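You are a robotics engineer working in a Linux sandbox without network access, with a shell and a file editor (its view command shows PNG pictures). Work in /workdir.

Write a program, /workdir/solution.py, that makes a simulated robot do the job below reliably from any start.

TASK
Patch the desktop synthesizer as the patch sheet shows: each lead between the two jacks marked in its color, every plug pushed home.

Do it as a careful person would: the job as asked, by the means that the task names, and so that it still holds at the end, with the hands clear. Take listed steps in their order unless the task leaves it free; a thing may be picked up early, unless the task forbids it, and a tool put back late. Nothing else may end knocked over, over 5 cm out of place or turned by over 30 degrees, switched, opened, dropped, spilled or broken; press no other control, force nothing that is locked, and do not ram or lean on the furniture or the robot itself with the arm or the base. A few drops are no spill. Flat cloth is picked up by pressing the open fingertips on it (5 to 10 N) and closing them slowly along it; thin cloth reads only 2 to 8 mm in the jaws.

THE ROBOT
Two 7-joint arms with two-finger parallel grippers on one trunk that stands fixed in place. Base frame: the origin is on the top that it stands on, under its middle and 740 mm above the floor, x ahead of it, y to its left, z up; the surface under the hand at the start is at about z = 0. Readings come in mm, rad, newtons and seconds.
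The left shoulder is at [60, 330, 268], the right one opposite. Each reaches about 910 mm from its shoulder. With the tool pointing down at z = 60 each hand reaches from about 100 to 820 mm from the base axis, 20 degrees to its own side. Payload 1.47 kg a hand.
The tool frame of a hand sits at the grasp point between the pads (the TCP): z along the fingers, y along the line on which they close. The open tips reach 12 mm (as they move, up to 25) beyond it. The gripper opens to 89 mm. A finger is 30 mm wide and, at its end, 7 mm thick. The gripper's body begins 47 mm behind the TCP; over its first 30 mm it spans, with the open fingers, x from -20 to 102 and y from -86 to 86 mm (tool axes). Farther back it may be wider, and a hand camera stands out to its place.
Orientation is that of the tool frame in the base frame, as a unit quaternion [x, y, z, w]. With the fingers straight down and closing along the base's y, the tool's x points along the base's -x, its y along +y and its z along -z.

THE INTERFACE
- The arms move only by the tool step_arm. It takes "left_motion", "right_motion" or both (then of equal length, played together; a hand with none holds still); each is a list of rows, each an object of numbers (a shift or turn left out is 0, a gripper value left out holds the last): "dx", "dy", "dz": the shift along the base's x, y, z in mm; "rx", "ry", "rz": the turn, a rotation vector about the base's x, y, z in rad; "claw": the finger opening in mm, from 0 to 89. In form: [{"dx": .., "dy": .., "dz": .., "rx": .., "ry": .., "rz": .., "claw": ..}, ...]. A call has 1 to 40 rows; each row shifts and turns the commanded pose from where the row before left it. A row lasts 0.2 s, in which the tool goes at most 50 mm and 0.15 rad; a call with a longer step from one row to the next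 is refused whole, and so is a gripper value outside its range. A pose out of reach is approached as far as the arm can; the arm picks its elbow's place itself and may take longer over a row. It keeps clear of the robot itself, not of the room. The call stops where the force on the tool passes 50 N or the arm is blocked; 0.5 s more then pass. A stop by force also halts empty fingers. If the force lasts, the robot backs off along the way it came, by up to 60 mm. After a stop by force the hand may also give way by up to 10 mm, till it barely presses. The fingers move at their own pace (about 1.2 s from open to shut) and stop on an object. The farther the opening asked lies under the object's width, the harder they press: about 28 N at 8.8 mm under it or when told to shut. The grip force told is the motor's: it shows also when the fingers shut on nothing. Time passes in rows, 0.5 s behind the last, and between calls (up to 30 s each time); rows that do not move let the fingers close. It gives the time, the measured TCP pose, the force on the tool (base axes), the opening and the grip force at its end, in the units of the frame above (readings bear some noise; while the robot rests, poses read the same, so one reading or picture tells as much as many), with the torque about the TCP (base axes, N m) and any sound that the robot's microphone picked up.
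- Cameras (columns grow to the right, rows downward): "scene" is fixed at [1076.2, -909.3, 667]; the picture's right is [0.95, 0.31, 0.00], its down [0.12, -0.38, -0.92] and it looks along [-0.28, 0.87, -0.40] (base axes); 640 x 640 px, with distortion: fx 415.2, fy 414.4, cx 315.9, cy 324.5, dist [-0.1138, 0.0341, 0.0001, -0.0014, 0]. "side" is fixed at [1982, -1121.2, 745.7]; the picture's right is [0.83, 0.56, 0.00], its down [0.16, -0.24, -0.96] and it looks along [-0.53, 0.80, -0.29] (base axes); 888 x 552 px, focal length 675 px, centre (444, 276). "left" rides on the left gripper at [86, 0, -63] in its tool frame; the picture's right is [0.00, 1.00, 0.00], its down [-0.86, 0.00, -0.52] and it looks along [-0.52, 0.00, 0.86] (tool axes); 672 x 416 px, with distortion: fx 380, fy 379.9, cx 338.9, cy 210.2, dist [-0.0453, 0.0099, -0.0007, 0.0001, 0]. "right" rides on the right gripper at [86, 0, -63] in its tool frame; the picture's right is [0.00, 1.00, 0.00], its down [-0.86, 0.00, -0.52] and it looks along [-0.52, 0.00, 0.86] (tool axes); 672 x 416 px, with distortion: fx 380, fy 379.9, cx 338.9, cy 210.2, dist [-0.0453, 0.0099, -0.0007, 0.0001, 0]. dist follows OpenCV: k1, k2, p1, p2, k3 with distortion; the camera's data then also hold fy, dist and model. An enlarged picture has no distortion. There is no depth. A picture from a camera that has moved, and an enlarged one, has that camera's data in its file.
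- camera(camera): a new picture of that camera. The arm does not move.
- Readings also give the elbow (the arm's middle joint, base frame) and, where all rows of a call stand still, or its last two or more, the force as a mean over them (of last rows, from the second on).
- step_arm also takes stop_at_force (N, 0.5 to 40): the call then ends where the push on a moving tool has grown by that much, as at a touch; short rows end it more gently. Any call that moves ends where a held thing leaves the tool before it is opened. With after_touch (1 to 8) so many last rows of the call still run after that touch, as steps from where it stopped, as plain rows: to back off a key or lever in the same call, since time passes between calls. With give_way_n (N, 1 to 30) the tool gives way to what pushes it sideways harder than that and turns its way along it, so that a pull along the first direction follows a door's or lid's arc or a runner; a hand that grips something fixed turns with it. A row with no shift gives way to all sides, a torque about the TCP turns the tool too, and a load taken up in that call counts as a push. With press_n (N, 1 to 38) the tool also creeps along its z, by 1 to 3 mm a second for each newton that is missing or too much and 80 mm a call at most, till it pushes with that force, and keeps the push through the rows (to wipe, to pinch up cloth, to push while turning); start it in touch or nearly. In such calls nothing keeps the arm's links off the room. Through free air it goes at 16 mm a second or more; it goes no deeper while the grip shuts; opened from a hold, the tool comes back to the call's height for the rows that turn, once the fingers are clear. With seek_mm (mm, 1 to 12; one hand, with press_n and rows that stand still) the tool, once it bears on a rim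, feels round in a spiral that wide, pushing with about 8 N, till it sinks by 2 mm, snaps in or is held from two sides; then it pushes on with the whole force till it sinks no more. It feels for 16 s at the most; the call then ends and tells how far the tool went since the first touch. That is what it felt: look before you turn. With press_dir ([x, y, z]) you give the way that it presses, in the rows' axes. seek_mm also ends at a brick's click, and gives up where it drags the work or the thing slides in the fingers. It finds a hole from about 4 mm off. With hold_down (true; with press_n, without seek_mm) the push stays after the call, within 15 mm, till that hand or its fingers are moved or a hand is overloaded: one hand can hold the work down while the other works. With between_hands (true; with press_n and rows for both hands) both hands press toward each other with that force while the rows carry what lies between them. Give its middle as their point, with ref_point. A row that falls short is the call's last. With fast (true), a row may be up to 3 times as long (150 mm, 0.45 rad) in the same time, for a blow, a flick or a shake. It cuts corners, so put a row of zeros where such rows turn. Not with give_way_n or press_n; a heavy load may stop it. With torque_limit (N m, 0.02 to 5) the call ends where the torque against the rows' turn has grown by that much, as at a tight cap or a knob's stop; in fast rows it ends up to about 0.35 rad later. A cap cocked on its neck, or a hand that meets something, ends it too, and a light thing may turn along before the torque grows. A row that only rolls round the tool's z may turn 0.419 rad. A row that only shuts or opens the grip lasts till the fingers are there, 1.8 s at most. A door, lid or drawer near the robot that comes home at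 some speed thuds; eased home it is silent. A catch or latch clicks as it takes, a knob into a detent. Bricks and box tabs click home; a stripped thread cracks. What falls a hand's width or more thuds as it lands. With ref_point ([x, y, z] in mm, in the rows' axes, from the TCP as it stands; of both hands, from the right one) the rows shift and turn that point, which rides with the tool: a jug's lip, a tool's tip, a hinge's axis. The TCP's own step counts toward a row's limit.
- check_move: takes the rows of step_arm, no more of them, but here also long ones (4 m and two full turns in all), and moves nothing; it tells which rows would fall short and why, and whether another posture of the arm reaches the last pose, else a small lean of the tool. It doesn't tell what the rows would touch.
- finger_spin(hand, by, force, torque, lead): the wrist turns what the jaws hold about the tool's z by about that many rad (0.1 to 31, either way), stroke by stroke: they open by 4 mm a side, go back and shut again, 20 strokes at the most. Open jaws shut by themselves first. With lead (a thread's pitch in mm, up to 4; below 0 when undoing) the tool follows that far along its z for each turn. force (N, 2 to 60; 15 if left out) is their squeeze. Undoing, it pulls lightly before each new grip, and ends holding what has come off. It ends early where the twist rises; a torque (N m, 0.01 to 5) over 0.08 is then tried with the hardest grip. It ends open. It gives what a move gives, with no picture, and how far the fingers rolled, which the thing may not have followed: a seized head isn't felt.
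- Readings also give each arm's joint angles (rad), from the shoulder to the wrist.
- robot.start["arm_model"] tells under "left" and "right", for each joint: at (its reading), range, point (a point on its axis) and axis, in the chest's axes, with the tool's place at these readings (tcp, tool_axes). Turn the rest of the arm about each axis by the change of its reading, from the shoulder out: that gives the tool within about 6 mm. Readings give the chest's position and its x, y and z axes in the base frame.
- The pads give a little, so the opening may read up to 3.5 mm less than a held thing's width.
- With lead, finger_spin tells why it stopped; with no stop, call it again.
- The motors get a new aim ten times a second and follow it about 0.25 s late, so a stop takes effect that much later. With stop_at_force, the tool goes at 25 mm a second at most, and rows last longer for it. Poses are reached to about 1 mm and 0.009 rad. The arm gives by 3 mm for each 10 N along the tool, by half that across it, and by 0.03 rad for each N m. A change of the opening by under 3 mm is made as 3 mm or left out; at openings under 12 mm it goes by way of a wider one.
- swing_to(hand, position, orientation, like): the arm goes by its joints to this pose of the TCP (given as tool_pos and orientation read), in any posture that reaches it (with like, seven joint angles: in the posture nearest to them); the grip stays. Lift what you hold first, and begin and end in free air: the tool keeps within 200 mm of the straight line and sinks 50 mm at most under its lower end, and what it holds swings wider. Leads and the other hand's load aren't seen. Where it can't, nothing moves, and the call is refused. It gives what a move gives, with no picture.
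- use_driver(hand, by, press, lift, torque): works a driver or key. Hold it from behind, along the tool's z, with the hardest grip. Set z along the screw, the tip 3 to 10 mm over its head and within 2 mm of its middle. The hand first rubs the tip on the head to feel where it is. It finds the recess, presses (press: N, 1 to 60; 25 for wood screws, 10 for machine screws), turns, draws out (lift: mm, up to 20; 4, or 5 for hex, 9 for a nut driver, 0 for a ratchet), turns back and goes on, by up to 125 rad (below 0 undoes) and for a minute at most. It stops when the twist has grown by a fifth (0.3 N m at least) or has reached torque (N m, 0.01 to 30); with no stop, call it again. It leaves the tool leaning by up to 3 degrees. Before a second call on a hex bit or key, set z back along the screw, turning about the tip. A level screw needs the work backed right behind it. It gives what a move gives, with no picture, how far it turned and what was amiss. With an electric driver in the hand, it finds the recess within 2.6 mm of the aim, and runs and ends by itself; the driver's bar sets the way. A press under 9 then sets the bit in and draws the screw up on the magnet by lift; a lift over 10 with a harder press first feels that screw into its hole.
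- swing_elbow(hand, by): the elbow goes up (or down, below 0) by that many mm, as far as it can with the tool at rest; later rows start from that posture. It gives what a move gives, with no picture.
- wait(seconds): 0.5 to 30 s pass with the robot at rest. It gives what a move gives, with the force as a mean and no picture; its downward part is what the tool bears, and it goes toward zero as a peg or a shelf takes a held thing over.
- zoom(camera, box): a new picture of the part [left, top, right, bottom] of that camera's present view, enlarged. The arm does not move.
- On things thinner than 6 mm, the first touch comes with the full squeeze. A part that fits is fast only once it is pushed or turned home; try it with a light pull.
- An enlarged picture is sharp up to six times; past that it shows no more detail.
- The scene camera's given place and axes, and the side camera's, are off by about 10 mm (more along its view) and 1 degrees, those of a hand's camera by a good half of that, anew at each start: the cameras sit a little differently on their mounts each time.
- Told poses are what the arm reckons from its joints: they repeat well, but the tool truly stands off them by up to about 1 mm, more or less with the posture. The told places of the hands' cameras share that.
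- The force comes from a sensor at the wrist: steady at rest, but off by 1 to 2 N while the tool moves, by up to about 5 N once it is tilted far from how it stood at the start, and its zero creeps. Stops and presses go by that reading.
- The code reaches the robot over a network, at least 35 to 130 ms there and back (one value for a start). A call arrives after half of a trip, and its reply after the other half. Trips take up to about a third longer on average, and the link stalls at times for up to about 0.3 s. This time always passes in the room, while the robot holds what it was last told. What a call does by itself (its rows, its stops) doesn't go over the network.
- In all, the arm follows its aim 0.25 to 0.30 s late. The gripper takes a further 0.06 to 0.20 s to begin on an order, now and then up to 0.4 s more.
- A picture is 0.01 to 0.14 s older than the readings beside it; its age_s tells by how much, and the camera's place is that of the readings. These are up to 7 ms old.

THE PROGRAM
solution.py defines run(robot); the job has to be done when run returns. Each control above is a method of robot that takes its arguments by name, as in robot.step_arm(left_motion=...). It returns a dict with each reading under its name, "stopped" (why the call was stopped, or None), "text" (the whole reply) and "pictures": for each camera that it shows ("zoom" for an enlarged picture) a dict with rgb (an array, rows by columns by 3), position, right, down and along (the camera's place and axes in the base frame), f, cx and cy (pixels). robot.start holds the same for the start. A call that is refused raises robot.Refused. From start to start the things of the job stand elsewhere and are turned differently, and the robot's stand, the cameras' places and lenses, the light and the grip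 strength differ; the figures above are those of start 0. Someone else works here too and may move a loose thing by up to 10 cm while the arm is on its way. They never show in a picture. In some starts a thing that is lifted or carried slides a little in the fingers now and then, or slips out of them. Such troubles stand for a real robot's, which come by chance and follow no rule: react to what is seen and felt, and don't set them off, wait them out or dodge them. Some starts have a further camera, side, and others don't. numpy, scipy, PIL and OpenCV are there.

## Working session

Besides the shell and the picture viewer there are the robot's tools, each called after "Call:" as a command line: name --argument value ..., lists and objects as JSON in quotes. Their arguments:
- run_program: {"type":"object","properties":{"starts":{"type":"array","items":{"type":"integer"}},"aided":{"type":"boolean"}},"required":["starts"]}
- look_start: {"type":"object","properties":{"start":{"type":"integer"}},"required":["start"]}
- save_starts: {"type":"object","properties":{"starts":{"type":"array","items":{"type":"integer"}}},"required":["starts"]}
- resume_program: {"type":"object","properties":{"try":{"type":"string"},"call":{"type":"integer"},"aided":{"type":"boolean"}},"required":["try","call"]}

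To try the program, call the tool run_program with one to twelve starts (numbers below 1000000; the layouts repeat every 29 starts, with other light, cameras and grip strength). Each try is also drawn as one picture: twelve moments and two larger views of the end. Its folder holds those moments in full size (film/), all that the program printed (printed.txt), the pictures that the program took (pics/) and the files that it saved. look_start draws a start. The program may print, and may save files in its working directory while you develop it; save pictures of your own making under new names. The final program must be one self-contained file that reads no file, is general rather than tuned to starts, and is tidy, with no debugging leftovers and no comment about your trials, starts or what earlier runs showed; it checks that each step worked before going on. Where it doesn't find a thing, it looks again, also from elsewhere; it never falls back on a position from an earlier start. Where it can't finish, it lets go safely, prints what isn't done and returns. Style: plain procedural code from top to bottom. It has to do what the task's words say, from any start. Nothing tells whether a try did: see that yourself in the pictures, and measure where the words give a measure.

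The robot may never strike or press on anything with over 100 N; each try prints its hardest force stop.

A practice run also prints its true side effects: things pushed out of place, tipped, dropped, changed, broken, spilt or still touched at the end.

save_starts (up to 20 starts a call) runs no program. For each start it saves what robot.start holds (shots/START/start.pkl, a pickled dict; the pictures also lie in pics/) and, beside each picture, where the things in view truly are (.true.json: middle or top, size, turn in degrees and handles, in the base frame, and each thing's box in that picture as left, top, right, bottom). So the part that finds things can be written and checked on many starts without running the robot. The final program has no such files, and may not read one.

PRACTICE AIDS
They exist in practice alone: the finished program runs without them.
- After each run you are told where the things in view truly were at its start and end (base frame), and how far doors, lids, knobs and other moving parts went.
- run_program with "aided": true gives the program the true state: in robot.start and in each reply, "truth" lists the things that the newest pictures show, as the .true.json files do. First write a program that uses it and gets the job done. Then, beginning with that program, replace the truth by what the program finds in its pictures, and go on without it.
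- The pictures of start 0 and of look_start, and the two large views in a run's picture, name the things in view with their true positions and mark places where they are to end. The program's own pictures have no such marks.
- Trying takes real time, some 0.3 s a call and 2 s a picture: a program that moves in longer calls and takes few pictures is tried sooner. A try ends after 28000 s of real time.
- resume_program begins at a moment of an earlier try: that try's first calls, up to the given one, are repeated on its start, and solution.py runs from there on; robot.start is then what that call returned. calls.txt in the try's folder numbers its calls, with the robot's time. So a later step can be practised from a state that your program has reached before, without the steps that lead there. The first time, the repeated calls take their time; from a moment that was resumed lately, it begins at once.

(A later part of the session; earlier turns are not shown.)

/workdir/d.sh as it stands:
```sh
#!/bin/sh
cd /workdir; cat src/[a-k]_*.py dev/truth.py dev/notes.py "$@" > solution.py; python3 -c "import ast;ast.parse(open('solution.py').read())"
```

```bash
cd /workdir && cat src/k_run.py dev/truth.py dev/notes.py dev/few.py tmp/t8.py tmp/ed.py
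```

```text
# ---------------------------------------------------------------- the job

def loose_count(colour):
    return sum(jack not in S.seated for jack in S.patch[colour])


def find_synth_again(views):
    """Follow the synthesizer if the pictures show that it has been moved."""
    near = fit_synth(views, S.synth, (5,))
    far = find_synth(views, S.synth.origin, 130, S.synth.yaw + np.radians(np.arange(-24, 25, 3)))
    if len(far[1]) > max(5, 2 * len(near[1])):
        note("synth moved", far[0].origin - S.synth.origin, len(near[1]), len(far[1]))
        S.synth = far[0]


def search(colours, places, twist=0.0):
    """Look at one place after another (u, v) till the loose plugs of these colours have been seen."""
    for colour in colours:
        S.lying[colour] = []
    for u, v in places:
        missing = [colour for colour in colours if len(S.lying[colour]) < loose_count(colour)]
        if not missing:
            return
        target = to_base(S.synth, [u, v, -PANEL_HEIGHT])
        views = look_round(target, twist)
        note_view("search", *views, centre=target)
        if abs(u) < SYNTH_HALF[0] and views:
            find_synth_again(views)
        for colour in missing:
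            for plug in find_plugs(colour, views, target, 290, 0.6):
                plain = plug.score > 0.72 or room_at(plug.point[None] * [1, 1, 0])[0] > 10
                apart = [np.linalg.norm(plug.point - known.point) for known in S.lying[colour]]
                if plain and len(apart) < loose_count(colour) and all(20 < d < CABLE_LENGTH + 70 for d in apart):
                    note("found", colour, plug.score, to_frame(S.synth, plug.point), plug.axis @ S.synth.axes)
                    S.lying[colour].append(plug)


def look_at_plug(hand, colour, plug):
    """Two close pictures from either side of where the plug should be; gives it as they show it, or None."""
    place, yaw, lean = raised(station_now(hand), HOVER_HEIGHT)
    corners = plug.point + 95 * np.array([[1, 0, 0], [-1, 0, 0], [0, 1, 0], [0, -1, 0]])
    views, used = [], []
    for shift, lean in (((0, 65), 0.1), ((0, -65), 0.1), ((0, 0), 0.1), ((-70, 0), 0.3), ((70, 0), 0.0), ((0, 0), lean)):
        way = way_through(hand, [station_now(hand), (place + turn(UP * yaw)[:, :2] @ shift, yaw, lean)])
        if len(views) < 2 and can_follow(hand, way):
            go_along(hand, way, 40)
            views.append(look_closer(hand, corners))
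    note_view("plug", *views, centre=plug.point, colour=colour)
    seen = [p for p in find_plugs(colour, views, plug.point, 130, 0.62)
            if p.score > 0.72 or room_at(p.point[None] * [1, 1, 0])[0] > 10]
    return max(seen, key=lambda p: p.score - np.linalg.norm(p.point - plug.point) / 500, default=None)


def choose_plan(colour, plugs, standing=None):
    return plan_plug(colour, plugs, standing) or plan_move(colour, plugs, standing)


def approach(colour):
    """Bring a hand over a loose plug of the lead and measure the plug; gives the plan to go on from there."""
    measured = None
    for _ in range(4):
        plan = choose_plan(colour, S.lying[colour])
        if plan is None:
            raise Setback("no way to take a plug of the %s lead" % colour)
        note("plan", colour, describe(plan))
        S.hand = plan.hand
        park(other_hand(plan.hand))
        travel(plan.hand, plan.posture)
        if plan.plug is measured:
            return plan
        measured = look_at_plug(plan.hand, colour, plan.plug)
        if measured is None:
            raise Setback("the %s plug is not where it was" % colour)
        note_seen(colour, measured, plan.plug)
        S.lying[colour] = [measured if plug is plan.plug else plug for plug in S.lying[colour]]
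        close = choose_plan(colour, [measured], plan.hand)
        if close is not None and (close.jack is None) <= (plan.jack is None) and close.cost < plan.cost + 1:
            note("then", describe(close))
            return close
    raise Setback("no steady plan for the %s lead" % colour)


def patch_lead(colour):
    """Seat the lead's loose plugs, looking for them anew after each setback."""
    for attempt in range(8):
        if loose_count(colour) == 0:
            return
        try:
            if not S.lying[colour]:
                near = to_frame(S.synth, S.last_place[colour])[:2]
                places = sorted(SEARCH_PLACES, key=lambda place: np.linalg.norm(place - near))
                search([colour], [(np.clip(near[0], -150, 150), -90)] + places, 0.5 * (attempt % 3 - 1))
            S.last_place[colour] = S.lying[colour][0].point if S.lying[colour] else S.last_place[colour]
            carry_out(colour, approach(colour))
            note_scene(colour)
        except Setback as setback:
            print("The %s lead: %s" % (colour, setback))
            note_scene("fail_" + colour)
            S.last_place[colour] = pose_now(S.hand)[0]
            put_down(S.hand, colour)
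            S.lying[colour] = []


def check_panel():
    """Look at the seated plugs from several sides; those that don't show are no longer counted as seated."""
    unseen = set(S.seated)
    for hand, twist in zip(2 * (S.hand, other_hand(S.hand)), (0, 0, 0.4, 0.4)):
        if unseen:
            park(other_hand(hand))
            for view in panel_views(hand, twist):
                note_view("check", view)
                for colour in {S.seated[jack] for jack in unseen}:
                    image = likeness(view, colour, view.f / 380)
                    for jack in unseen & set(S.patch[colour]):
                        barrel = to_base(S.synth, JACKS[jack] + np.outer([4, 9, 14, 19], UP))
                        if in_picture(view, barrel).all() and sample(view, barrel[None], image).min() > 0.5:
                            unseen.remove(jack)
    for jack in unseen:
        print("No %s plug shows in %s." % (S.seated.pop(jack), JACK_NAMES[jack]))


def lead_order():
    """From one end of the panel to the other, beginning where an arm's foot stands in front of it."""
    feet = to_frame(S.synth, [foot_of(hand) for hand in HANDS])
    way = -1 if any(v < 0 and 0 < u < SYNTH_HALF[0] + 35 for u, v, _ in feet) else 1
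    return sorted(S.patch, key=lambda colour: way * JACKS[S.patch[colour], 0].mean())


def get_ready(robot):
    S.robot, S.reading = robot, robot.start
    S.arms = {hand: make_arm(robot.start, hand) for hand in HANDS}
    S.mount = {hand: np.zeros(6) for hand in HANDS}
    S.synth = S.sheet = None
    S.lens, S.colour_table, S.patch, S.seated, S.lying, S.resting_places = {}, {}, {}, {}, {}, {}
    S.free_height, S.hand = SHEET_HEIGHT + 20, HANDS[0]


def look_things_over():
    survey()
    views = calibrate_hands()
    for hand in HANDS:
        learn_colours(hand, views)
    S.patch = read_patch()
    S.last_place = {colour: S.synth.origin for colour in S.patch}
    search(list(S.patch), SEARCH_PLACES[:3])
    known = [plug.point for plugs in S.lying.values() for plug in plugs] + [foot_of(hand) for hand in HANDS]
    known += list(to_base(S.synth, [[u, -200, 0] for u in (-SYNTH_HALF[0], SYNTH_HALF[0])]))
    S.table = cv2.convexHull(np.array(known, np.float32)[:, :2].copy())


def run(robot):
    get_ready(robot)
    try:
        look_things_over()
        for _ in range(3):
            for colour in lead_order():
                patch_lead(colour)
            check_panel()
            if not any(loose_count(colour) for colour in S.patch):
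                break
    except Setback as setback:
        print("Stopping:", setback)
    for hand in HANDS:
        try:
            park(hand)
        except Setback as setback:
            print("The %s hand stays where it is: %s" % (hand, setback))
    undone = ["%s in %s" % (colour, JACK_NAMES[jack]) for colour in S.patch for jack in S.patch[colour] if jack not in S.seated]
    if undone or not S.patch:
        print("Not done:", ", ".join(undone) or "no lead is patched")
    else:
        print("All leads are patched.")

def true_plugs(truths,colour):
    """plugs of that colour from truth lists (latest wins)"""
    out=[]
    for T in truths[::-1]:
        if not T: continue
        L=[t for t in T if t['name']==colour+' mini lead']
        for t in T:
            if t['name']==colour+' mini plug':
                c=np.array(t['centre'],float)
                if any(np.linalg.norm(c-o.centre)<15 for o in out): continue
                LL=L or [t for U in truths[::-1] if U for t in U if t['name']==colour+' mini lead']
                if not LL: continue
                e=min((np.array(x,float) for x in LL[0]['corners']),key=lambda x:np.linalg.norm(x-c))
                ax=unit(c-e)
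                if t['tilt']==90: ax=unit(ax*[1,1,0]); c[2]-=.5
                out.append(SimpleNamespace(centre=c,axis=ax,point=c-6.5*ax))
    return out

# ---- dev only
import pickle, builtins, os, re, time
np.set_printoptions(precision=1,suppress=True,linewidth=170)
_log=open('log.txt','w'); os.makedirs('views',exist_ok=True); _T0=time.time()
START=int(re.search(r'start(\d+)',os.getcwd()).group(1)) if 'start' in os.getcwd() else None
def print(*a):
    builtins.print('%6.1f'%S.reading['time_s'],*['%.2f'%x if isinstance(x,(float,np.floating)) else x for x in a],file=_log,flush=True)
def note(*a): print(' ',*a)
class _Rob:
    def __init__(s,r): s.r=r; s.truth=None
    def __getattr__(s,k):
        f=getattr(s.r,k)
        if k in('camera','zoom','step_arm','swing_to','wait'):
            def g(**a):
                x=f(**a); s.truth=x.get('truth') or s.truth
                if 'heard' in x['text'] and 'snap' not in x['text']: note('SOUND',[l for l in x['text'].splitlines() if 'heard' in l])
                if x.get('stopped') and 'changed by as much' not in x['stopped']: note('STOP',x['stopped'])
                return x
            return g
        return f
_make_view=make_view
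def make_view(hand,picture):
    v=_make_view(hand,picture); v.truth=S.robot.truth; v.time=S.reading['time_s']; return v
_K=[0]
def note_view(kind,*views,**k):
    vs=[SimpleNamespace(**{**vars(v),'rgb':cv2.imencode('.jpg',v.rgb[...,::-1],[1,97,cv2.IMWRITE_JPEG_SAMPLING_FACTOR,cv2.IMWRITE_JPEG_SAMPLING_FACTOR_444])[1]}) for v in views]
    pickle.dump(dict(k,views=vs,synth=S.synth,sheet=S.sheet,mount=S.mount,seated=dict(S.seated),lens=S.lens,lying=S.lying,patch=S.patch,table=getattr(S,'table',None),reading={k:v for k,v in S.reading.items() if k not in('pictures',)}),open('views/%04d_%s.pkl'%(S.reading['time_s'],kind),'wb'))
    if not os.path.exists('views/tables.pkl'): pickle.dump({h:{c:t.astype(np.float16) for c,t in T.items()} for h,T in S.colour_table.items()},open('views/tables.pkl','wb'))
def describe(p):
    if p.jack is None: return 'move %s %.2f %s'%(p.hand,p.cost,[to_frame(S.synth,l.point)[:2].round() for l in p.laid])
    pv=to_frame(S.synth,p.pivot[1][0])
    return '%s j%d %.2f %s u=%d yaw %d H %d rest %s'%(p.hand,p.jack,p.cost,'pin' if p.by_pin else 'rear',round(pv[0]),round(np.degrees(wrap(p.yaw-S.synth.yaw))),max(x[0][2] for x in p.carry),'-' if p.resting_place is None else to_frame(S.synth,p.resting_place)[:2].round())
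def note_held(tag,hand):
    t=''
    if 'truth' in S.robot.start and TRUTH_HELD:
        S.robot.camera(camera=hand); p,R=pose_now(hand)
        T=[t for t in S.robot.truth or [] if t['name'].endswith('mini plug') and np.linalg.norm(t['centre']-p)<50]
        if T: x=min(T,key=lambda t:np.linalg.norm(t['centre']-p-R@[-4,0,30])); t='T tilt %d %s z%d'%(x['tilt'],R.T@(x['centre']-p),x['centre'][2])
    note(tag,t,'at',to_frame(S.synth,station_now(hand)[0]),'F',force_now(hand),'w',S.reading[hand+'_grip_width'],S.reading[hand+'_grip_force'])
TRUTH_HELD=True
def note_seen(colour,p,old):
    T=true_plugs([S.robot.truth],colour); t=''
    if T:
        q=min(T,key=lambda q:np.linalg.norm(p.point-q.point)); e=p.point-q.point
        t='err %s %d deg'%(np.array([e@q.axis,e@np.cross(UP,q.axis),e[2]]),np.degrees(np.arccos(min(1,p.axis@q.axis))))
    note('seen',p.score,to_frame(S.synth,p.point),'yaw %d dip %d'%(np.degrees(wrap(yaw_of(p.axis)-S.synth.yaw)),np.degrees(dip_of(p))),'off %d'%np.linalg.norm(p.point-old.point),t)
def note_scene(name):
    c=S.robot.start['pictures']['scene']; P=to_base(S.synth,[[u,v,z] for u in(-330,330) for v in(-270,80) for z in(-50,150)])
    d=(P-c['position'])@np.c_[c['right'],c['down'],c['along']]; px=np.array([c['cx'],c['cy']])+c['f']*d[:,:2]/d[:,2:]
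    lo,hi=np.clip(px.min(0),0,600),np.clip(px.max(0),40,640)
    cv2.imwrite('s%04d_%s.jpg'%(S.reading['time_s'],name),S.robot.zoom(camera='scene',box=[int(x) for x in(*lo,*hi)])['pictures']['zoom']['rgb'][...,::-1])
    note('==',name,len(S.seated),'real %d cpu %d'%(time.time()-_T0,time.process_time()))
_run=run
def run(robot):
    try: _run(_Rob(robot))
    except Exception:
        import traceback; print(traceback.format_exc())
_lead_order=lead_order
class Enough(Exception): pass
_patch_lead=patch_lead
def patch_lead(colour):
    if lead_order().index(colour)>=NLEADS or S.reading['time_s']>TMAX: raise Enough()
    _patch_lead(colour)
_approach=approach
def approach(colour):
    if S.reading['time_s']>TMAX: raise Enough()
    return _approach(colour)
import sys; sys.path.insert(0,'/workdir')
import pickle,time,glob,numpy as np,cv2,json
import solution as m
from types import SimpleNamespace as NS
np.set_printoptions(precision=1,suppress=True,linewidth=170)
S=m.S
exec('\n'.join(l for l in open('/workdir/dev/notes.py').read().split('def note_held')[0].split('def describe')[1:]).join(['def describe','']),m.__dict__)
for s in map(int,sys.argv[1:]):
    d=pickle.load(open(f'/workdir/runs/016_start{s}/views/survey.pkl','rb'))
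    m.get_ready(NS(start=pickle.load(open(f'/workdir/shots/{s}/start.pkl','rb'))))
    S.synth,S.sheet,S.mount,S.reading,S.patch=d['synth'],d['sheet'],d['mount'],d['reading'],d['patch']; S.free_height=190
    T=[v.truth for v in d['views']+d['cal']]+[S.robot.start.get('truth')]+[json.load(open(f)) for f in glob.glob(f'/workdir/shots/{s}/pics/*.true.json')]
    T=[t if not isinstance(t,dict) else t.get('things') for t in T]
    S.lying={c:m.true_plugs(T,c) for c in m.COLOURS}
    for c,p in S.lying.items():
        if len(p)==1: p.append(NS(point=p[0].point-294*p[0].axis,axis=-p[0].axis))
    def lane(c,a,b,w):
        A,B=S.lying[a],S.lying[b]
        S.lying[c]=[NS(point=p.point+w*(min(B,key=lambda o:np.linalg.norm(o.point-p.point)).point-p.point),axis=p.axis) for p in A]
    lane('pink','yellow','blue',.5); lane('white','yellow','blue',-.5); lane('purple','red','green',-1)
    pts=[p.point[:2] for P in S.lying.values() for p in P]+[m.foot_of(h)[:2] for h in m.HANDS]
    S.table=cv2.convexHull(np.array(pts,np.float32))
    print('start',s,'feet',np.array([m.to_frame(S.synth,m.foot_of(h)) for h in m.HANDS])[:,:2].ravel())
    if 'DBG' in __import__('os').environ: exec(open('/workdir/tmp/dbg.py').read()); break
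    for c in m.lead_order():
        for k in range(4):
            if not m.loose_count(c): break
            t=time.time(); p=m.choose_plan(c,S.lying[c])
            print('  %-6s'%c,p and m.describe(p),'%.1fs'%(time.time()-t))
            if p is None: break
            S.reading=dict(S.reading); S.reading[p.hand+'_joint angles']=p.posture; S.reading[m.other_hand(p.hand)+'_joint angles']=m.PARKED
            if p.jack is None: S.lying[c]=p.laid; continue
            S.seated[p.jack]=c
            if p.resting_place is not None: S.lying[c]=[m.loose_end(p.jack,m.yaw_of(p.resting_place-m.to_base(S.synth,m.JACKS[p.jack])))]
        for j in S.patch[c]: S.seated[j]=c
        S.lying[c]=[]
def sub(f,a,b,n=1):
    s=open('/workdir/src/'+f).read(); assert a in s,(f,a); open('/workdir/src/'+f,'w').write(s.replace(a,b,n))
def cut(f,a,b,new):
    s=open('/workdir/src/'+f).read(); i=s.index(a); j=s.index(b,i) if b else len(s); open('/workdir/src/'+f,'w').write(s[:i]+new+s[j:])
```

```bash
cd /workdir && printf 'NLEADS=2; TMAX=600\n' > dev/n2.py && ./d.sh dev/n2.py dev/few.py
```

```text
(no output)
```

Call:
run_program --starts '[0,2,5,1]' --aided true

```text
start 0: the program ran to its end; ended at 653 s after 483 calls; force stops 0; side effects: none; picture: runs/019_start0/film.png
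truly, at the start (base frame, mm): red mini lead middle [489.0, -176.0, 11.0]; red mini plug middle [643.0, -178.0, 14.0], turned -93.0 degrees; red mini plug middle [336.0, -174.0, 14.0], turned 87.0 degrees; orange mini lead middle [488.0, -240.0, 11.0]; orange mini plug middle [642.0, -242.0, 14.0], turned -93.0 degrees; orange mini plug middle [335.0, -238.0, 14.0], turned 87.0 degrees; yellow mini lead middle [481.0, 430.0, 11.0]; yellow mini plug middle [635.0, 426.0, 14.0], turned -94.0 degrees; yellow mini plug middle [328.0, 434.0, 14.0], turned 86.0 degrees; green mini lead middle [489.0, -208.0, 11.0]; green mini plug middle [642.0, -210.0, 14.0], turned -93.0 degrees; green mini plug middle [335.0, -206.0, 14.0], turned 87.0 degrees; blue mini lead middle [483.0, 494.0, 11.0]; blue mini plug middle [636.0, 490.0, 14.0], turned -94.0 degrees; purple mini lead middle [490.0, -144.0, 11.0]; purple mini plug middle [643.0, -146.0, 14.0], turned -93.0 degrees
truly, at the end (base frame, mm): red mini lead middle [460.0, 2.0, 80.0]; red mini plug middle [503.0, -64.0, 8.0], turned -149.0 degrees; red mini plug middle [394.0, -32.0, 57.0], turned 0.0 degrees; orange mini lead middle [478.0, 5.0, 86.0]; orange mini plug middle [395.0, 22.0, 57.0], turned 0.0 degrees; orange mini plug middle [576.0, -28.0, 7.0], turned 169.0 degrees; yellow mini lead middle [481.0, 430.0, 11.0]; yellow mini plug middle [635.0, 426.0, 14.0], turned -94.0 degrees; yellow mini plug middle [328.0, 434.0, 14.0], turned 86.0 degrees; green mini lead middle [489.0, -208.0, 11.0]; green mini plug middle [643.0, -210.0, 14.0], turned -92.0 degrees; green mini plug middle [335.0, -206.0, 14.0], turned 88.0 degrees; blue mini lead middle [483.0, 494.0, 11.0]; blue mini plug middle [636.0,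 490.0, 14.0], turned -94.0 degrees; blue mini plug middle [329.0, 498.0, 14.0], turned 86.0 degrees; purple mini lead middle [490.0, -144.0, 11.0]

start 2: the program ran to its end; ended at 669 s after 444 calls; force stops 0; side effects: none; picture: runs/019_start2/film.png
truly, at the start (base frame, mm): red mini lead middle [507.0, -374.0, 11.0]; red mini plug middle [660.0, -372.0, 14.0], turned -92.0 degrees; red mini plug middle [353.0, -376.0, 14.0], turned 88.0 degrees; orange mini lead middle [508.0, -438.0, 11.0]; orange mini plug middle [661.0, -436.0, 14.0], turned -92.0 degrees; orange mini plug middle [354.0, -440.0, 14.0], turned 88.0 degrees; yellow mini lead middle [485.0, 234.0, 11.0]; yellow mini plug middle [638.0, 234.0, 14.0], turned -92.0 degrees; green mini lead middle [507.0, -406.0, 11.0]; green mini plug middle [661.0, -404.0, 14.0], turned -92.0 degrees; green mini plug middle [354.0, -408.0, 14.0], turned 88.0 degrees; blue mini lead middle [485.0, 298.0, 11.0]; blue mini plug middle [638.0, 298.0, 14.0], turned -92.0 degrees; purple mini lead middle [506.0, -342.0, 11.0]; purple mini plug middle [660.0, -340.0, 14.0], turned -92.0 degrees; purple mini plug middle [353.0, -344.0, 14.0], turned 88.0 degrees
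truly, at the end (base frame, mm): red mini lead middle [483.0, -242.0, 72.0]; red mini plug middle [519.0, -163.0, 6.0], turned 93.0 degrees; red mini plug middle [418.0, -215.0, 57.0], turned 7.0 degrees; orange mini lead middle [677.0, -122.0, 3.0]; orange mini plug middle [616.0, -77.0, 6.0], turned -58.0 degrees; orange mini plug middle [577.0, -169.0, 6.0], turned 86.0 degrees; yellow mini lead middle [485.0, 234.0, 11.0]; yellow mini plug middle [638.0, 234.0, 14.0], turned -92.0 degrees; yellow mini plug middle [332.0, 234.0, 14.0], turned 88.0 degrees; green mini lead middle [507.0, -406.0, 11.0]; green mini plug middle [661.0, -404.0, 14.0], turned -90.0 degrees; green mini plug middle [354.0, -408.0, 14.0], turned 90.0 degrees; blue mini lead middle [485.0, 298.0, 11.0]; blue mini plug middle [638.0, 298.0, 14.0], turned -92.0 degrees; blue mini plug middle [332.0, 298.0, 14.0], turned 88.0 degrees; purple mini lead middle [506.0, -340.0, 11.0]

start 5: the program ran to its end; ended at 581 s after 435 calls; force stops 0; side effects: none; picture: runs/019_start5/film.png
truly, at the start (base frame, mm): red mini lead middle [483.0, -295.0, 11.0]; red mini plug middle [637.0, -297.0, 14.0], turned -93.0 degrees; red mini plug middle [330.0, -294.0, 14.0], turned 87.0 degrees; orange mini lead middle [482.0, -359.0, 11.0]; orange mini plug middle [636.0, -361.0, 14.0], turned -93.0 degrees; orange mini plug middle [329.0, -358.0, 14.0], turned 87.0 degrees; yellow mini lead middle [485.0, 334.0, 11.0]; yellow mini plug middle [638.0, 334.0, 14.0], turned -92.0 degrees; yellow mini plug middle [332.0, 334.0, 14.0], turned 88.0 degrees; green mini lead middle [483.0, -327.0, 11.0]; green mini plug middle [636.0, -329.0, 14.0], turned -93.0 degrees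; green mini plug middle [329.0, -326.0, 14.0], turned 87.0 degrees; blue mini lead middle [485.0, 398.0, 11.0]; blue mini plug middle [638.0, 398.0, 14.0], turned -92.0 degrees; blue mini plug middle [332.0, 398.0, 14.0], turned 88.0 degrees; purple mini lead middle [484.0, -263.0, 11.0]
truly, at the end (base frame, mm): red mini lead middle [463.0, -109.0, 109.0]; red mini plug middle [398.0, -121.0, 57.0], turned -2.0 degrees; red mini plug middle [500.0, -127.0, 17.0], turned -127.0 degrees; orange mini lead middle [448.0, -88.0, 141.0]; orange mini plug middle [401.0, -67.0, 57.0], turned -3.0 degrees; orange mini plug middle [462.0, -124.0, 57.0], turned 133.0 degrees; yellow mini lead middle [485.0, 334.0, 11.0]; yellow mini plug middle [638.0, 334.0, 14.0], turned -92.0 degrees; yellow mini plug middle [332.0, 334.0, 14.0], turned 88.0 degrees; green mini lead middle [483.0, -327.0, 11.0]; green mini plug middle [636.0, -329.0, 14.0], turned -92.0 degrees; green mini plug middle [329.0, -326.0, 14.0], turned 87.0 degrees; blue mini lead middle [485.0, 398.0, 11.0]; blue mini plug middle [638.0, 398.0, 14.0], turned -92.0 degrees; blue mini plug middle [332.0, 398.0, 14.0], turned 88.0 degrees; purple mini lead middle [484.0, -263.0, 11.0]

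start 1: the program ran to its end; ended at 532 s after 447 calls; force stops 0; side effects: none; picture: runs/019_start1/film.png
truly, at the start (base frame, mm): red mini lead middle [151.0, 140.0, 11.0]; red mini plug middle [-2.0, 148.0, 14.0], turned 84.0 degrees; red mini plug middle [304.0, 131.0, 14.0], turned -96.0 degrees; orange mini lead middle [155.0, 203.0, 11.0]; orange mini plug middle [1.0, 212.0, 14.0], turned 84.0 degrees; orange mini plug middle [308.0, 195.0, 14.0], turned -96.0 degrees; yellow mini lead middle [169.0, -490.0, 11.0]; yellow mini plug middle [15.0, -485.0, 14.0], turned 86.0 degrees; yellow mini plug middle [322.0, -495.0, 14.0], turned -94.0 degrees; green mini lead middle [153.0, 172.0, 11.0]; green mini plug middle [0.0, 180.0, 14.0], turned 84.0 degrees; green mini plug middle [306.0, 163.0, 14.0], turned -96.0 degrees; blue mini lead middle [167.0, -554.0, 11.0]; blue mini plug middle [13.0, -549.0, 14.0], turned 86.0 degrees; blue mini plug middle [320.0, -559.0, 14.0], turned -94.0 degrees; purple mini lead middle [149.0, 108.0, 11.0]
truly, at the end (base frame, mm): red mini lead middle [151.0, 140.0, 11.0]; red mini plug middle [-2.0, 148.0, 14.0], turned 84.0 degrees; red mini plug middle [304.0, 131.0, 14.0], turned -96.0 degrees; orange mini lead middle [155.0, 203.0, 11.0]; orange mini plug middle [1.0, 212.0, 14.0], turned 84.0 degrees; orange mini plug middle [308.0, 195.0, 14.0], turned -96.0 degrees; yellow mini lead middle [169.0, -490.0, 11.0]; yellow mini plug middle [15.0, -485.0, 14.0], turned 86.0 degrees; yellow mini plug middle [322.0, -495.0, 14.0], turned -94.0 degrees; green mini lead middle [153.0, 172.0, 11.0]; green mini plug middle [0.0, 180.0, 14.0], turned 84.0 degrees; green mini plug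 middle [306.0, 163.0, 14.0], turned -96.0 degrees; blue mini lead middle [131.0, -184.0, 76.0]; blue mini plug middle [8.0, -174.0, 7.0], turned -59.0 degrees; blue mini plug middle [213.0, -230.0, 58.0], turned 153.0 degrees; purple mini lead middle [149.0, 108.0, 11.0]
```

```bash
cd /workdir && cat runs/019_start0/log.txt | cut -c1-170
```

```text
 104.9   found red 0.89 [-287.4 -234.3  -36.2] [ 0. -1. -0.]
 104.9   found red 0.63 [-290.8   59.4  -37.8] [-0.  1.  0.]
 104.9   found orange 0.87 [-351.5 -235.3  -36. ] [-0.  -1.  -0.1]
 104.9   found orange 0.84 [-355.8   60.7  -38.7] [-0.1  1.  -0.1]
 104.9   found green 0.90 [-319.2 -234.   -36.1] [ 0.  -1.  -0.1]
 104.9   found green 0.83 [-323.5   60.8  -39. ] [-0.   1.  -0.1]
 104.9   found purple 0.90 [-255.2 -233.7  -37.1] [ 0. -1. -0.]
 104.9   found purple 0.85 [-259.1   61.6  -39.2] [-0.   1.  -0.1]
 104.9   found white 0.81 [-148.1   46.1    7.7] [ 0.3  0.4 -0.9]
 104.9   found white 0.73 [-93.9  45.3   8.5] [ 0.4  0.4 -0.8]
 130.7   found yellow 0.89 [ 317.9 -220.8  -35.6] [ 0.  -1.   0.1]
 130.7   found pink 0.88 [ 350.  -221.   -35.8] [ 0. -1.  0.]
 130.7   found pink 0.84 [348.7  75.3 -40.7] [-0.  1.  0.]
 130.7   found blue 0.91 [ 382.2 -221.1  -37.3] [-0.  -1.   0.1]
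 130.7   found blue 0.85 [381.2  77.8 -44.4] [-0.   1.  -0.1]
 150.2   plan red right j2 1.98 pin u=-200 yaw 90 H 330 rest [ -39. -178.]
 179.0   seen 0.89 [-289.7   58.6  -37.4] yaw 91 dip 10 off 1 err [-2.7  2.8 -1.1] 10 deg
 179.0   then right j2 1.47 pin u=-200 yaw 90 H 330 rest [ -39. -178.]
 186.1   no touch 0.00
 187.3   picked T tilt 90 [ 2.6  1.1 25.7] z14 at [-289.6   58.6  -37.7] F [ 0.8 -0.2  0.1] w 11.20 27.60
 202.2   start T tilt 70 [ 3.2  0.8 26.4] z54 at [-199.5 -113.5    6.3] F [ 0.  -0.1 -0.5] w 11.20 28.40
 204.3   turned T tilt 27 [-5.5  0.8 32.7] z48 at [-199.7  -87.7    6.5] F [0.1 0.2 0. ] w 11.20 27.90
 206.8   held [ 2.4 -2.  51.8] tilt 25.49 contrast 2.68
 212.6   aim slid 0.40 spotted 1
 212.6   hole offset [-1.8 -0.9  0. ] 1
 216.2   touch -0.73 [0.2 0.3 0.2]
 219.2   before [-0.1  0.2  1.3]
 221.0   entered 3.31 [2.9 0.3 1.6]
 221.0   in T tilt 0 [-5.9  0.9 32.7] z68 at [-145.1   13.2   26. ] F [1.9 0.4 0.8] w 11.20 27.90
 221.9   press 2.5 [ 1.1 -0.3  2.4] False
 222.7   press 4.6 [ 0.  -0.7  3. ] False
 223.5   press 5.5 [-1.2 -1.3  5.6] False
 224.3   press 6.4 [-0.4 -2.   7.2] False
 225.1   press 8.9 [-0.4 -0.6  7.8] False
 225.9   press 10.8 [-0.6 -0.4  7.9] True
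 226.8   home 14.11 tip off [-1.4 -0.2 14.1]
 231.4   == red 1 real 327 cpu 27
 231.4   plan red right j1 0.96 rear u=-200 yaw -180 H 110 rest -
 243.0   seen 0.84 [ -50.9 -160.   -34.4] yaw -20 dip 6 off 22 err [-1.6 -3.5  6.5] 10 deg
 243.0   then right j1 1.51 rear u=-200 yaw -150 H 110 rest -
 251.2   no touch 3.00
 253.2   picked T tilt 74 [-4.9 -2.  33.7] z7 at [ -50.8 -160.3  -34.9] F [ 0.3 -0.3 -0.4] w 11.20 2.60
 262.1   start T tilt 51 [-5.2 -2.2 33.6] z58 at [-199.9  -90.9   17.4] F [ 0.2  0.2 -0.4] w 11.20 2.70
 265.0   down T tilt 24 [-8.1 -7.3 37.7] z19 at [-199.8  -89.7  -17.4] F [0.1 0.2 0.1] w 13.20 6.80
 265.0 The red lead: the fingers hold no plug (13.2 mm)
 265.0   == fail_red 1 real 384 cpu 28
 288.6   found red 0.89 [ -95.5 -198.7  -43.3] [ 0.4 -0.8 -0.5]
 288.6   plan red right j1 0.88 rear u=-200 yaw -150 H 110 rest -
 300.7   seen 0.87 [ -96.1 -197.   -40.2] yaw -58 dip 15 off 3 err [ 0.7 -0.5 -0.5] 3 deg
 300.7   then right j1 1.01 rear u=-200 yaw -150 H 110 rest -
 307.4   no touch 0.00
 308.8   picked T tilt 71 [-1.7 -0.5 27.2] z8 at [ -96.2 -197.2  -40.2] F [ 0.  -0.3 -0.5] w 11.90 17.50
 316.2   start T tilt 57 [-2.3 -0.7 27.6] z65 at [-200.2  -90.9   18.4] F [ 0.6  0.2 -0.6] w 11.90 17.60
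 318.6   down T tilt 48 [-3.5 -0.8 28.7] z28 at [-200.4  -92.1  -17.5] F [4.4 0.  0.6] w 11.20 16.00
 320.6   turned T tilt 48 [-3.3 -1.1 28.7] z27 at [-200.6  -92.   -18.5] F [ 1.1 -0.1 -0.1] w 11.20 16.40
 323.3   held [13.1 -2.1 43.2] tilt 46.63 contrast 3.10
 323.3 The red lead: the plug did not stand up in the fingers
 323.3   == fail_red 1 real 501 cpu 32
 347.7   found red 0.90 [ -95.5 -188.5  -40.4] [ 0.5 -0.7 -0.5]
 347.7   plan red right j1 0.81 rear u=-200 yaw -150 H 110 rest -
 358.7   seen 0.84 [ -95.9 -188.7  -42.7] yaw -55 dip 28 off 2 err [ 1.6 -1.1 -2.8] 11 deg
 358.7   then right j1 0.83 rear u=-200 yaw -150 H 110 rest -
 365.4   no touch 0.00
 367.0   picked T tilt 72 [-1.4 -1.6 23.4] z8 at [ -96.1 -189.1  -42.9] F [ 0.7 -0.3 -0.5] w 11.60 27.90
 372.5   start T tilt 71 [-2.1 -1.3 24.1] z68 at [-199.8  -90.7   17.9] F [ 0.5  0.1 -0.5] w 11.60 28.00
 374.8   down  at [-198.8  -91.6   -3.1] F [ 0.6  0.1 -0.7] w 18.20 0.10
 374.8 The red lead: the fingers hold no plug (18.2 mm)
 374.8   == fail_red 1 real 597 cpu 35
 397.9   found red 0.80 [-170.5 -105.1  -22.8] [-0.7  0.  -0.7]
 397.9   plan red right j1 1.19 rear u=-200 yaw -180 H 166 rest -
 413.4   seen 0.84 [-170.8 -101.2  -42.3] yaw -171 dip 35 off 19 err [ 2.5  2.7 -2.6] 17 deg
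 413.4 The red lead: no way to take a plug of the red lead
 413.4   == fail_red 1 real 646 cpu 39
 429.8   found red 0.90 [-170.9  -99.9  -43.3] [-0.9 -0.1 -0.5]
 429.8 The red lead: no way to take a plug of the red lead
 429.8   == fail_red 1 real 668 cpu 42
 459.3   found red 0.85 [-170.5  -99.5  -45.1] [-0.7 -0.  -0.7]
 459.3 The red lead: no way to take a plug of the red lead
 459.3   == fail_red 1 real 700 cpu 45
 483.0   found red 0.80 [-169.8 -105.   -23.1] [-0.7  0.  -0.7]
 483.0   plan red right j1 1.21 rear u=-200 yaw -180 H 166 rest -
 498.0   seen 0.84 [-170.9 -101.1  -42. ] yaw -171 dip 35 off 19 err [ 2.5  2.6 -2.3] 17 deg
 498.0 The red lead: no way to take a plug of the red lead
 498.0   == fail_red 1 real 742 cpu 48
 501.0   plan orange right j5 1.42 pin u=0 yaw 90 H 330 rest [-148. -200.]
 518.6   seen 0.89 [-352.7 -233.5  -34.2] yaw -89 dip 1 off 3 err [ 0.8 -0.   2.1] 1 deg
 518.6   then right j5 1.63 pin u=0 yaw 90 H 330 rest [-148. -200.]
 526.5   no touch 3.00
 528.8   picked T tilt 90 [-2.9 -1.  28.6] z14 at [-352.7 -233.9  -33.9] F [ 0.  -0.2 -0.7] w 11.20 28.20
 546.6   start T tilt 62 [-2.3  1.  29.2] z51 at [  -0.5 -113.3    6. ] F [ 1.1  0.3 -0.4] w 11.20 27.20
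 548.8   turned T tilt 28 [-7.9  1.3 33.1] z48 at [  0.1 -89.6   6.9] F [ 3.8  0.1 -0.2] w 11.20 27.60
 551.4   held [ 1.3 -1.6 49.4] tilt 25.59 contrast 2.72
 557.2   aim slid 0.80 spotted 1
 557.2   hole offset [-0.7 -1.  -0. ] 1
 560.3   touch -0.54 [-0.2  0.2  0.9]
 563.1   before [-0.1  1.3  1.9]
 565.1   entered 3.90 [-1.4  1.2  4.2]
 565.1   in T tilt 3 [-7.9  1.  33.3] z66 at [-91.   13.3  23.7] F [-1.2  1.2  3. ] w 11.20 27.10
 566.0   press 2.4 [-0.9 -0.1  4.9] False
 566.9   press 3.3 [-2.6 -0.2  7.1] False
 567.6   press 3.4 [-1.9 -2.  10.2] False
 568.5   press 4.1 [-3.2 -2.1 13. ] False
 569.3   press 5.2 [-2.5 -1.6 14.3] False
 570.1   press 6.6 [-1.4 -0.1 14.6] False
 570.9   press 8.2 [-1.5 -1.2 16.7] False
 571.7   press 8.4 [-2.  -3.3 20. ] False
 572.5   press 8.7 [-3.2 -3.5 22.9] False
 573.4   press 9.0 [-2.8 -4.3 26.3] False
 574.2   press 9.1 [-1.8 -3.  27.2] False
 575.0   press 9.3 [-0.6 -3.2 28.3] False
 575.8   press 9.4 [-1.3 -2.4 29.9] False
 576.6   press 9.5 [-1.3 -2.5 29.6] False
 577.4   press 9.5 [ 0.5  0.1 28.1] False
 579.0   stuck T tilt 2 [-9.2  0.1 32.7] z58 at [-91.2  14.3  14.5] F [6.  7.2 5.6] w 11.20 28.20
 585.4   regrip T tilt 2 [-8.8  0.6 27.6] z58 at [-91.7  12.   10.9] F [ 1.9 13.3 -0.3] w 11.60 27.80
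 586.3   press 0.0 [-2.   6.3  2.4] False
 587.1   press 0.0 [-3.3  3.   7.2] False
 588.0   press 1.3 [-3.4  0.5 10.8] True
 594.4   == orange 2 real 930 cpu 57
 594.4   plan orange right j4 0.68 rear u=-150 yaw -150 H 110 rest -
 607.1   seen 0.71 [-137.9 -199.   -46.2] yaw -144 dip 45 off 10 err [ 4.4  0.5 -5.5] 28 deg
 607.1   then right j4 1.07 rear u=-150 yaw -180 H 110 rest -
 614.9   no touch 0.00
 616.2   picked T tilt 73 [-3.2 -0.1 20.6] z7 at [-137.9 -199.   -46.6] F [0.9 0.1 0.4] w 11.20 2.20
 623.0   start T tilt 73 [-2.8 -1.6 20.1] z72 at [-149.9  -90.3   17.9] F [ 1.2 -0.2  0.1] w 11.20 2.90
 625.3   down T tilt 42 [-1.6 -1.2 19.4] z37 at [-149.4  -90.1  -17.7] F [ 1.5  0.  -0.2] w 11.20 2.90
 628.4   turned T tilt 35 [-0.6 -0.8 18.3] z38 at [-150.   -87.1  -17.8] F [ 1.4  0.  -0.1] w 11.20 22.90
 630.9   held [ 8.3 -1.6 41.4] tilt 42.32 contrast 2.47
 630.9 The orange lead: the plug did not stand up in the fingers
 630.9   == fail_orange 2 real 1008 cpu 58
 652.5   found orange 0.90 [-138.  -168.9  -43.7] [-0.2 -0.8 -0.6]
 652.5 Traceback (most recent call last):
  File "solution.py", line 1773, in run
    try: _run(_Rob(robot))
         ~~~~^^^^^^^^^^^^^
  File "solution.py", line 1684, in run
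    patch_lead(colour)
    ~~~~~~~~~~^^^^^^^^
  File "solution.py", line 1782, in patch_lead
    _patch_lead(colour)
    ~~~~~~~~~~~^^^^^^^^
  File "solution.py", line 1621, in patch_lead
    carry_out(colour, approach(colour))
                      ~~~~~~~~^^^^^^^^
  File "solution.py", line 1785, in approach
    if S.reading['time_s']>TMAX: raise Enough()
                                 ^^^^^^^^^^^^^^
<run_path>.Enough
```

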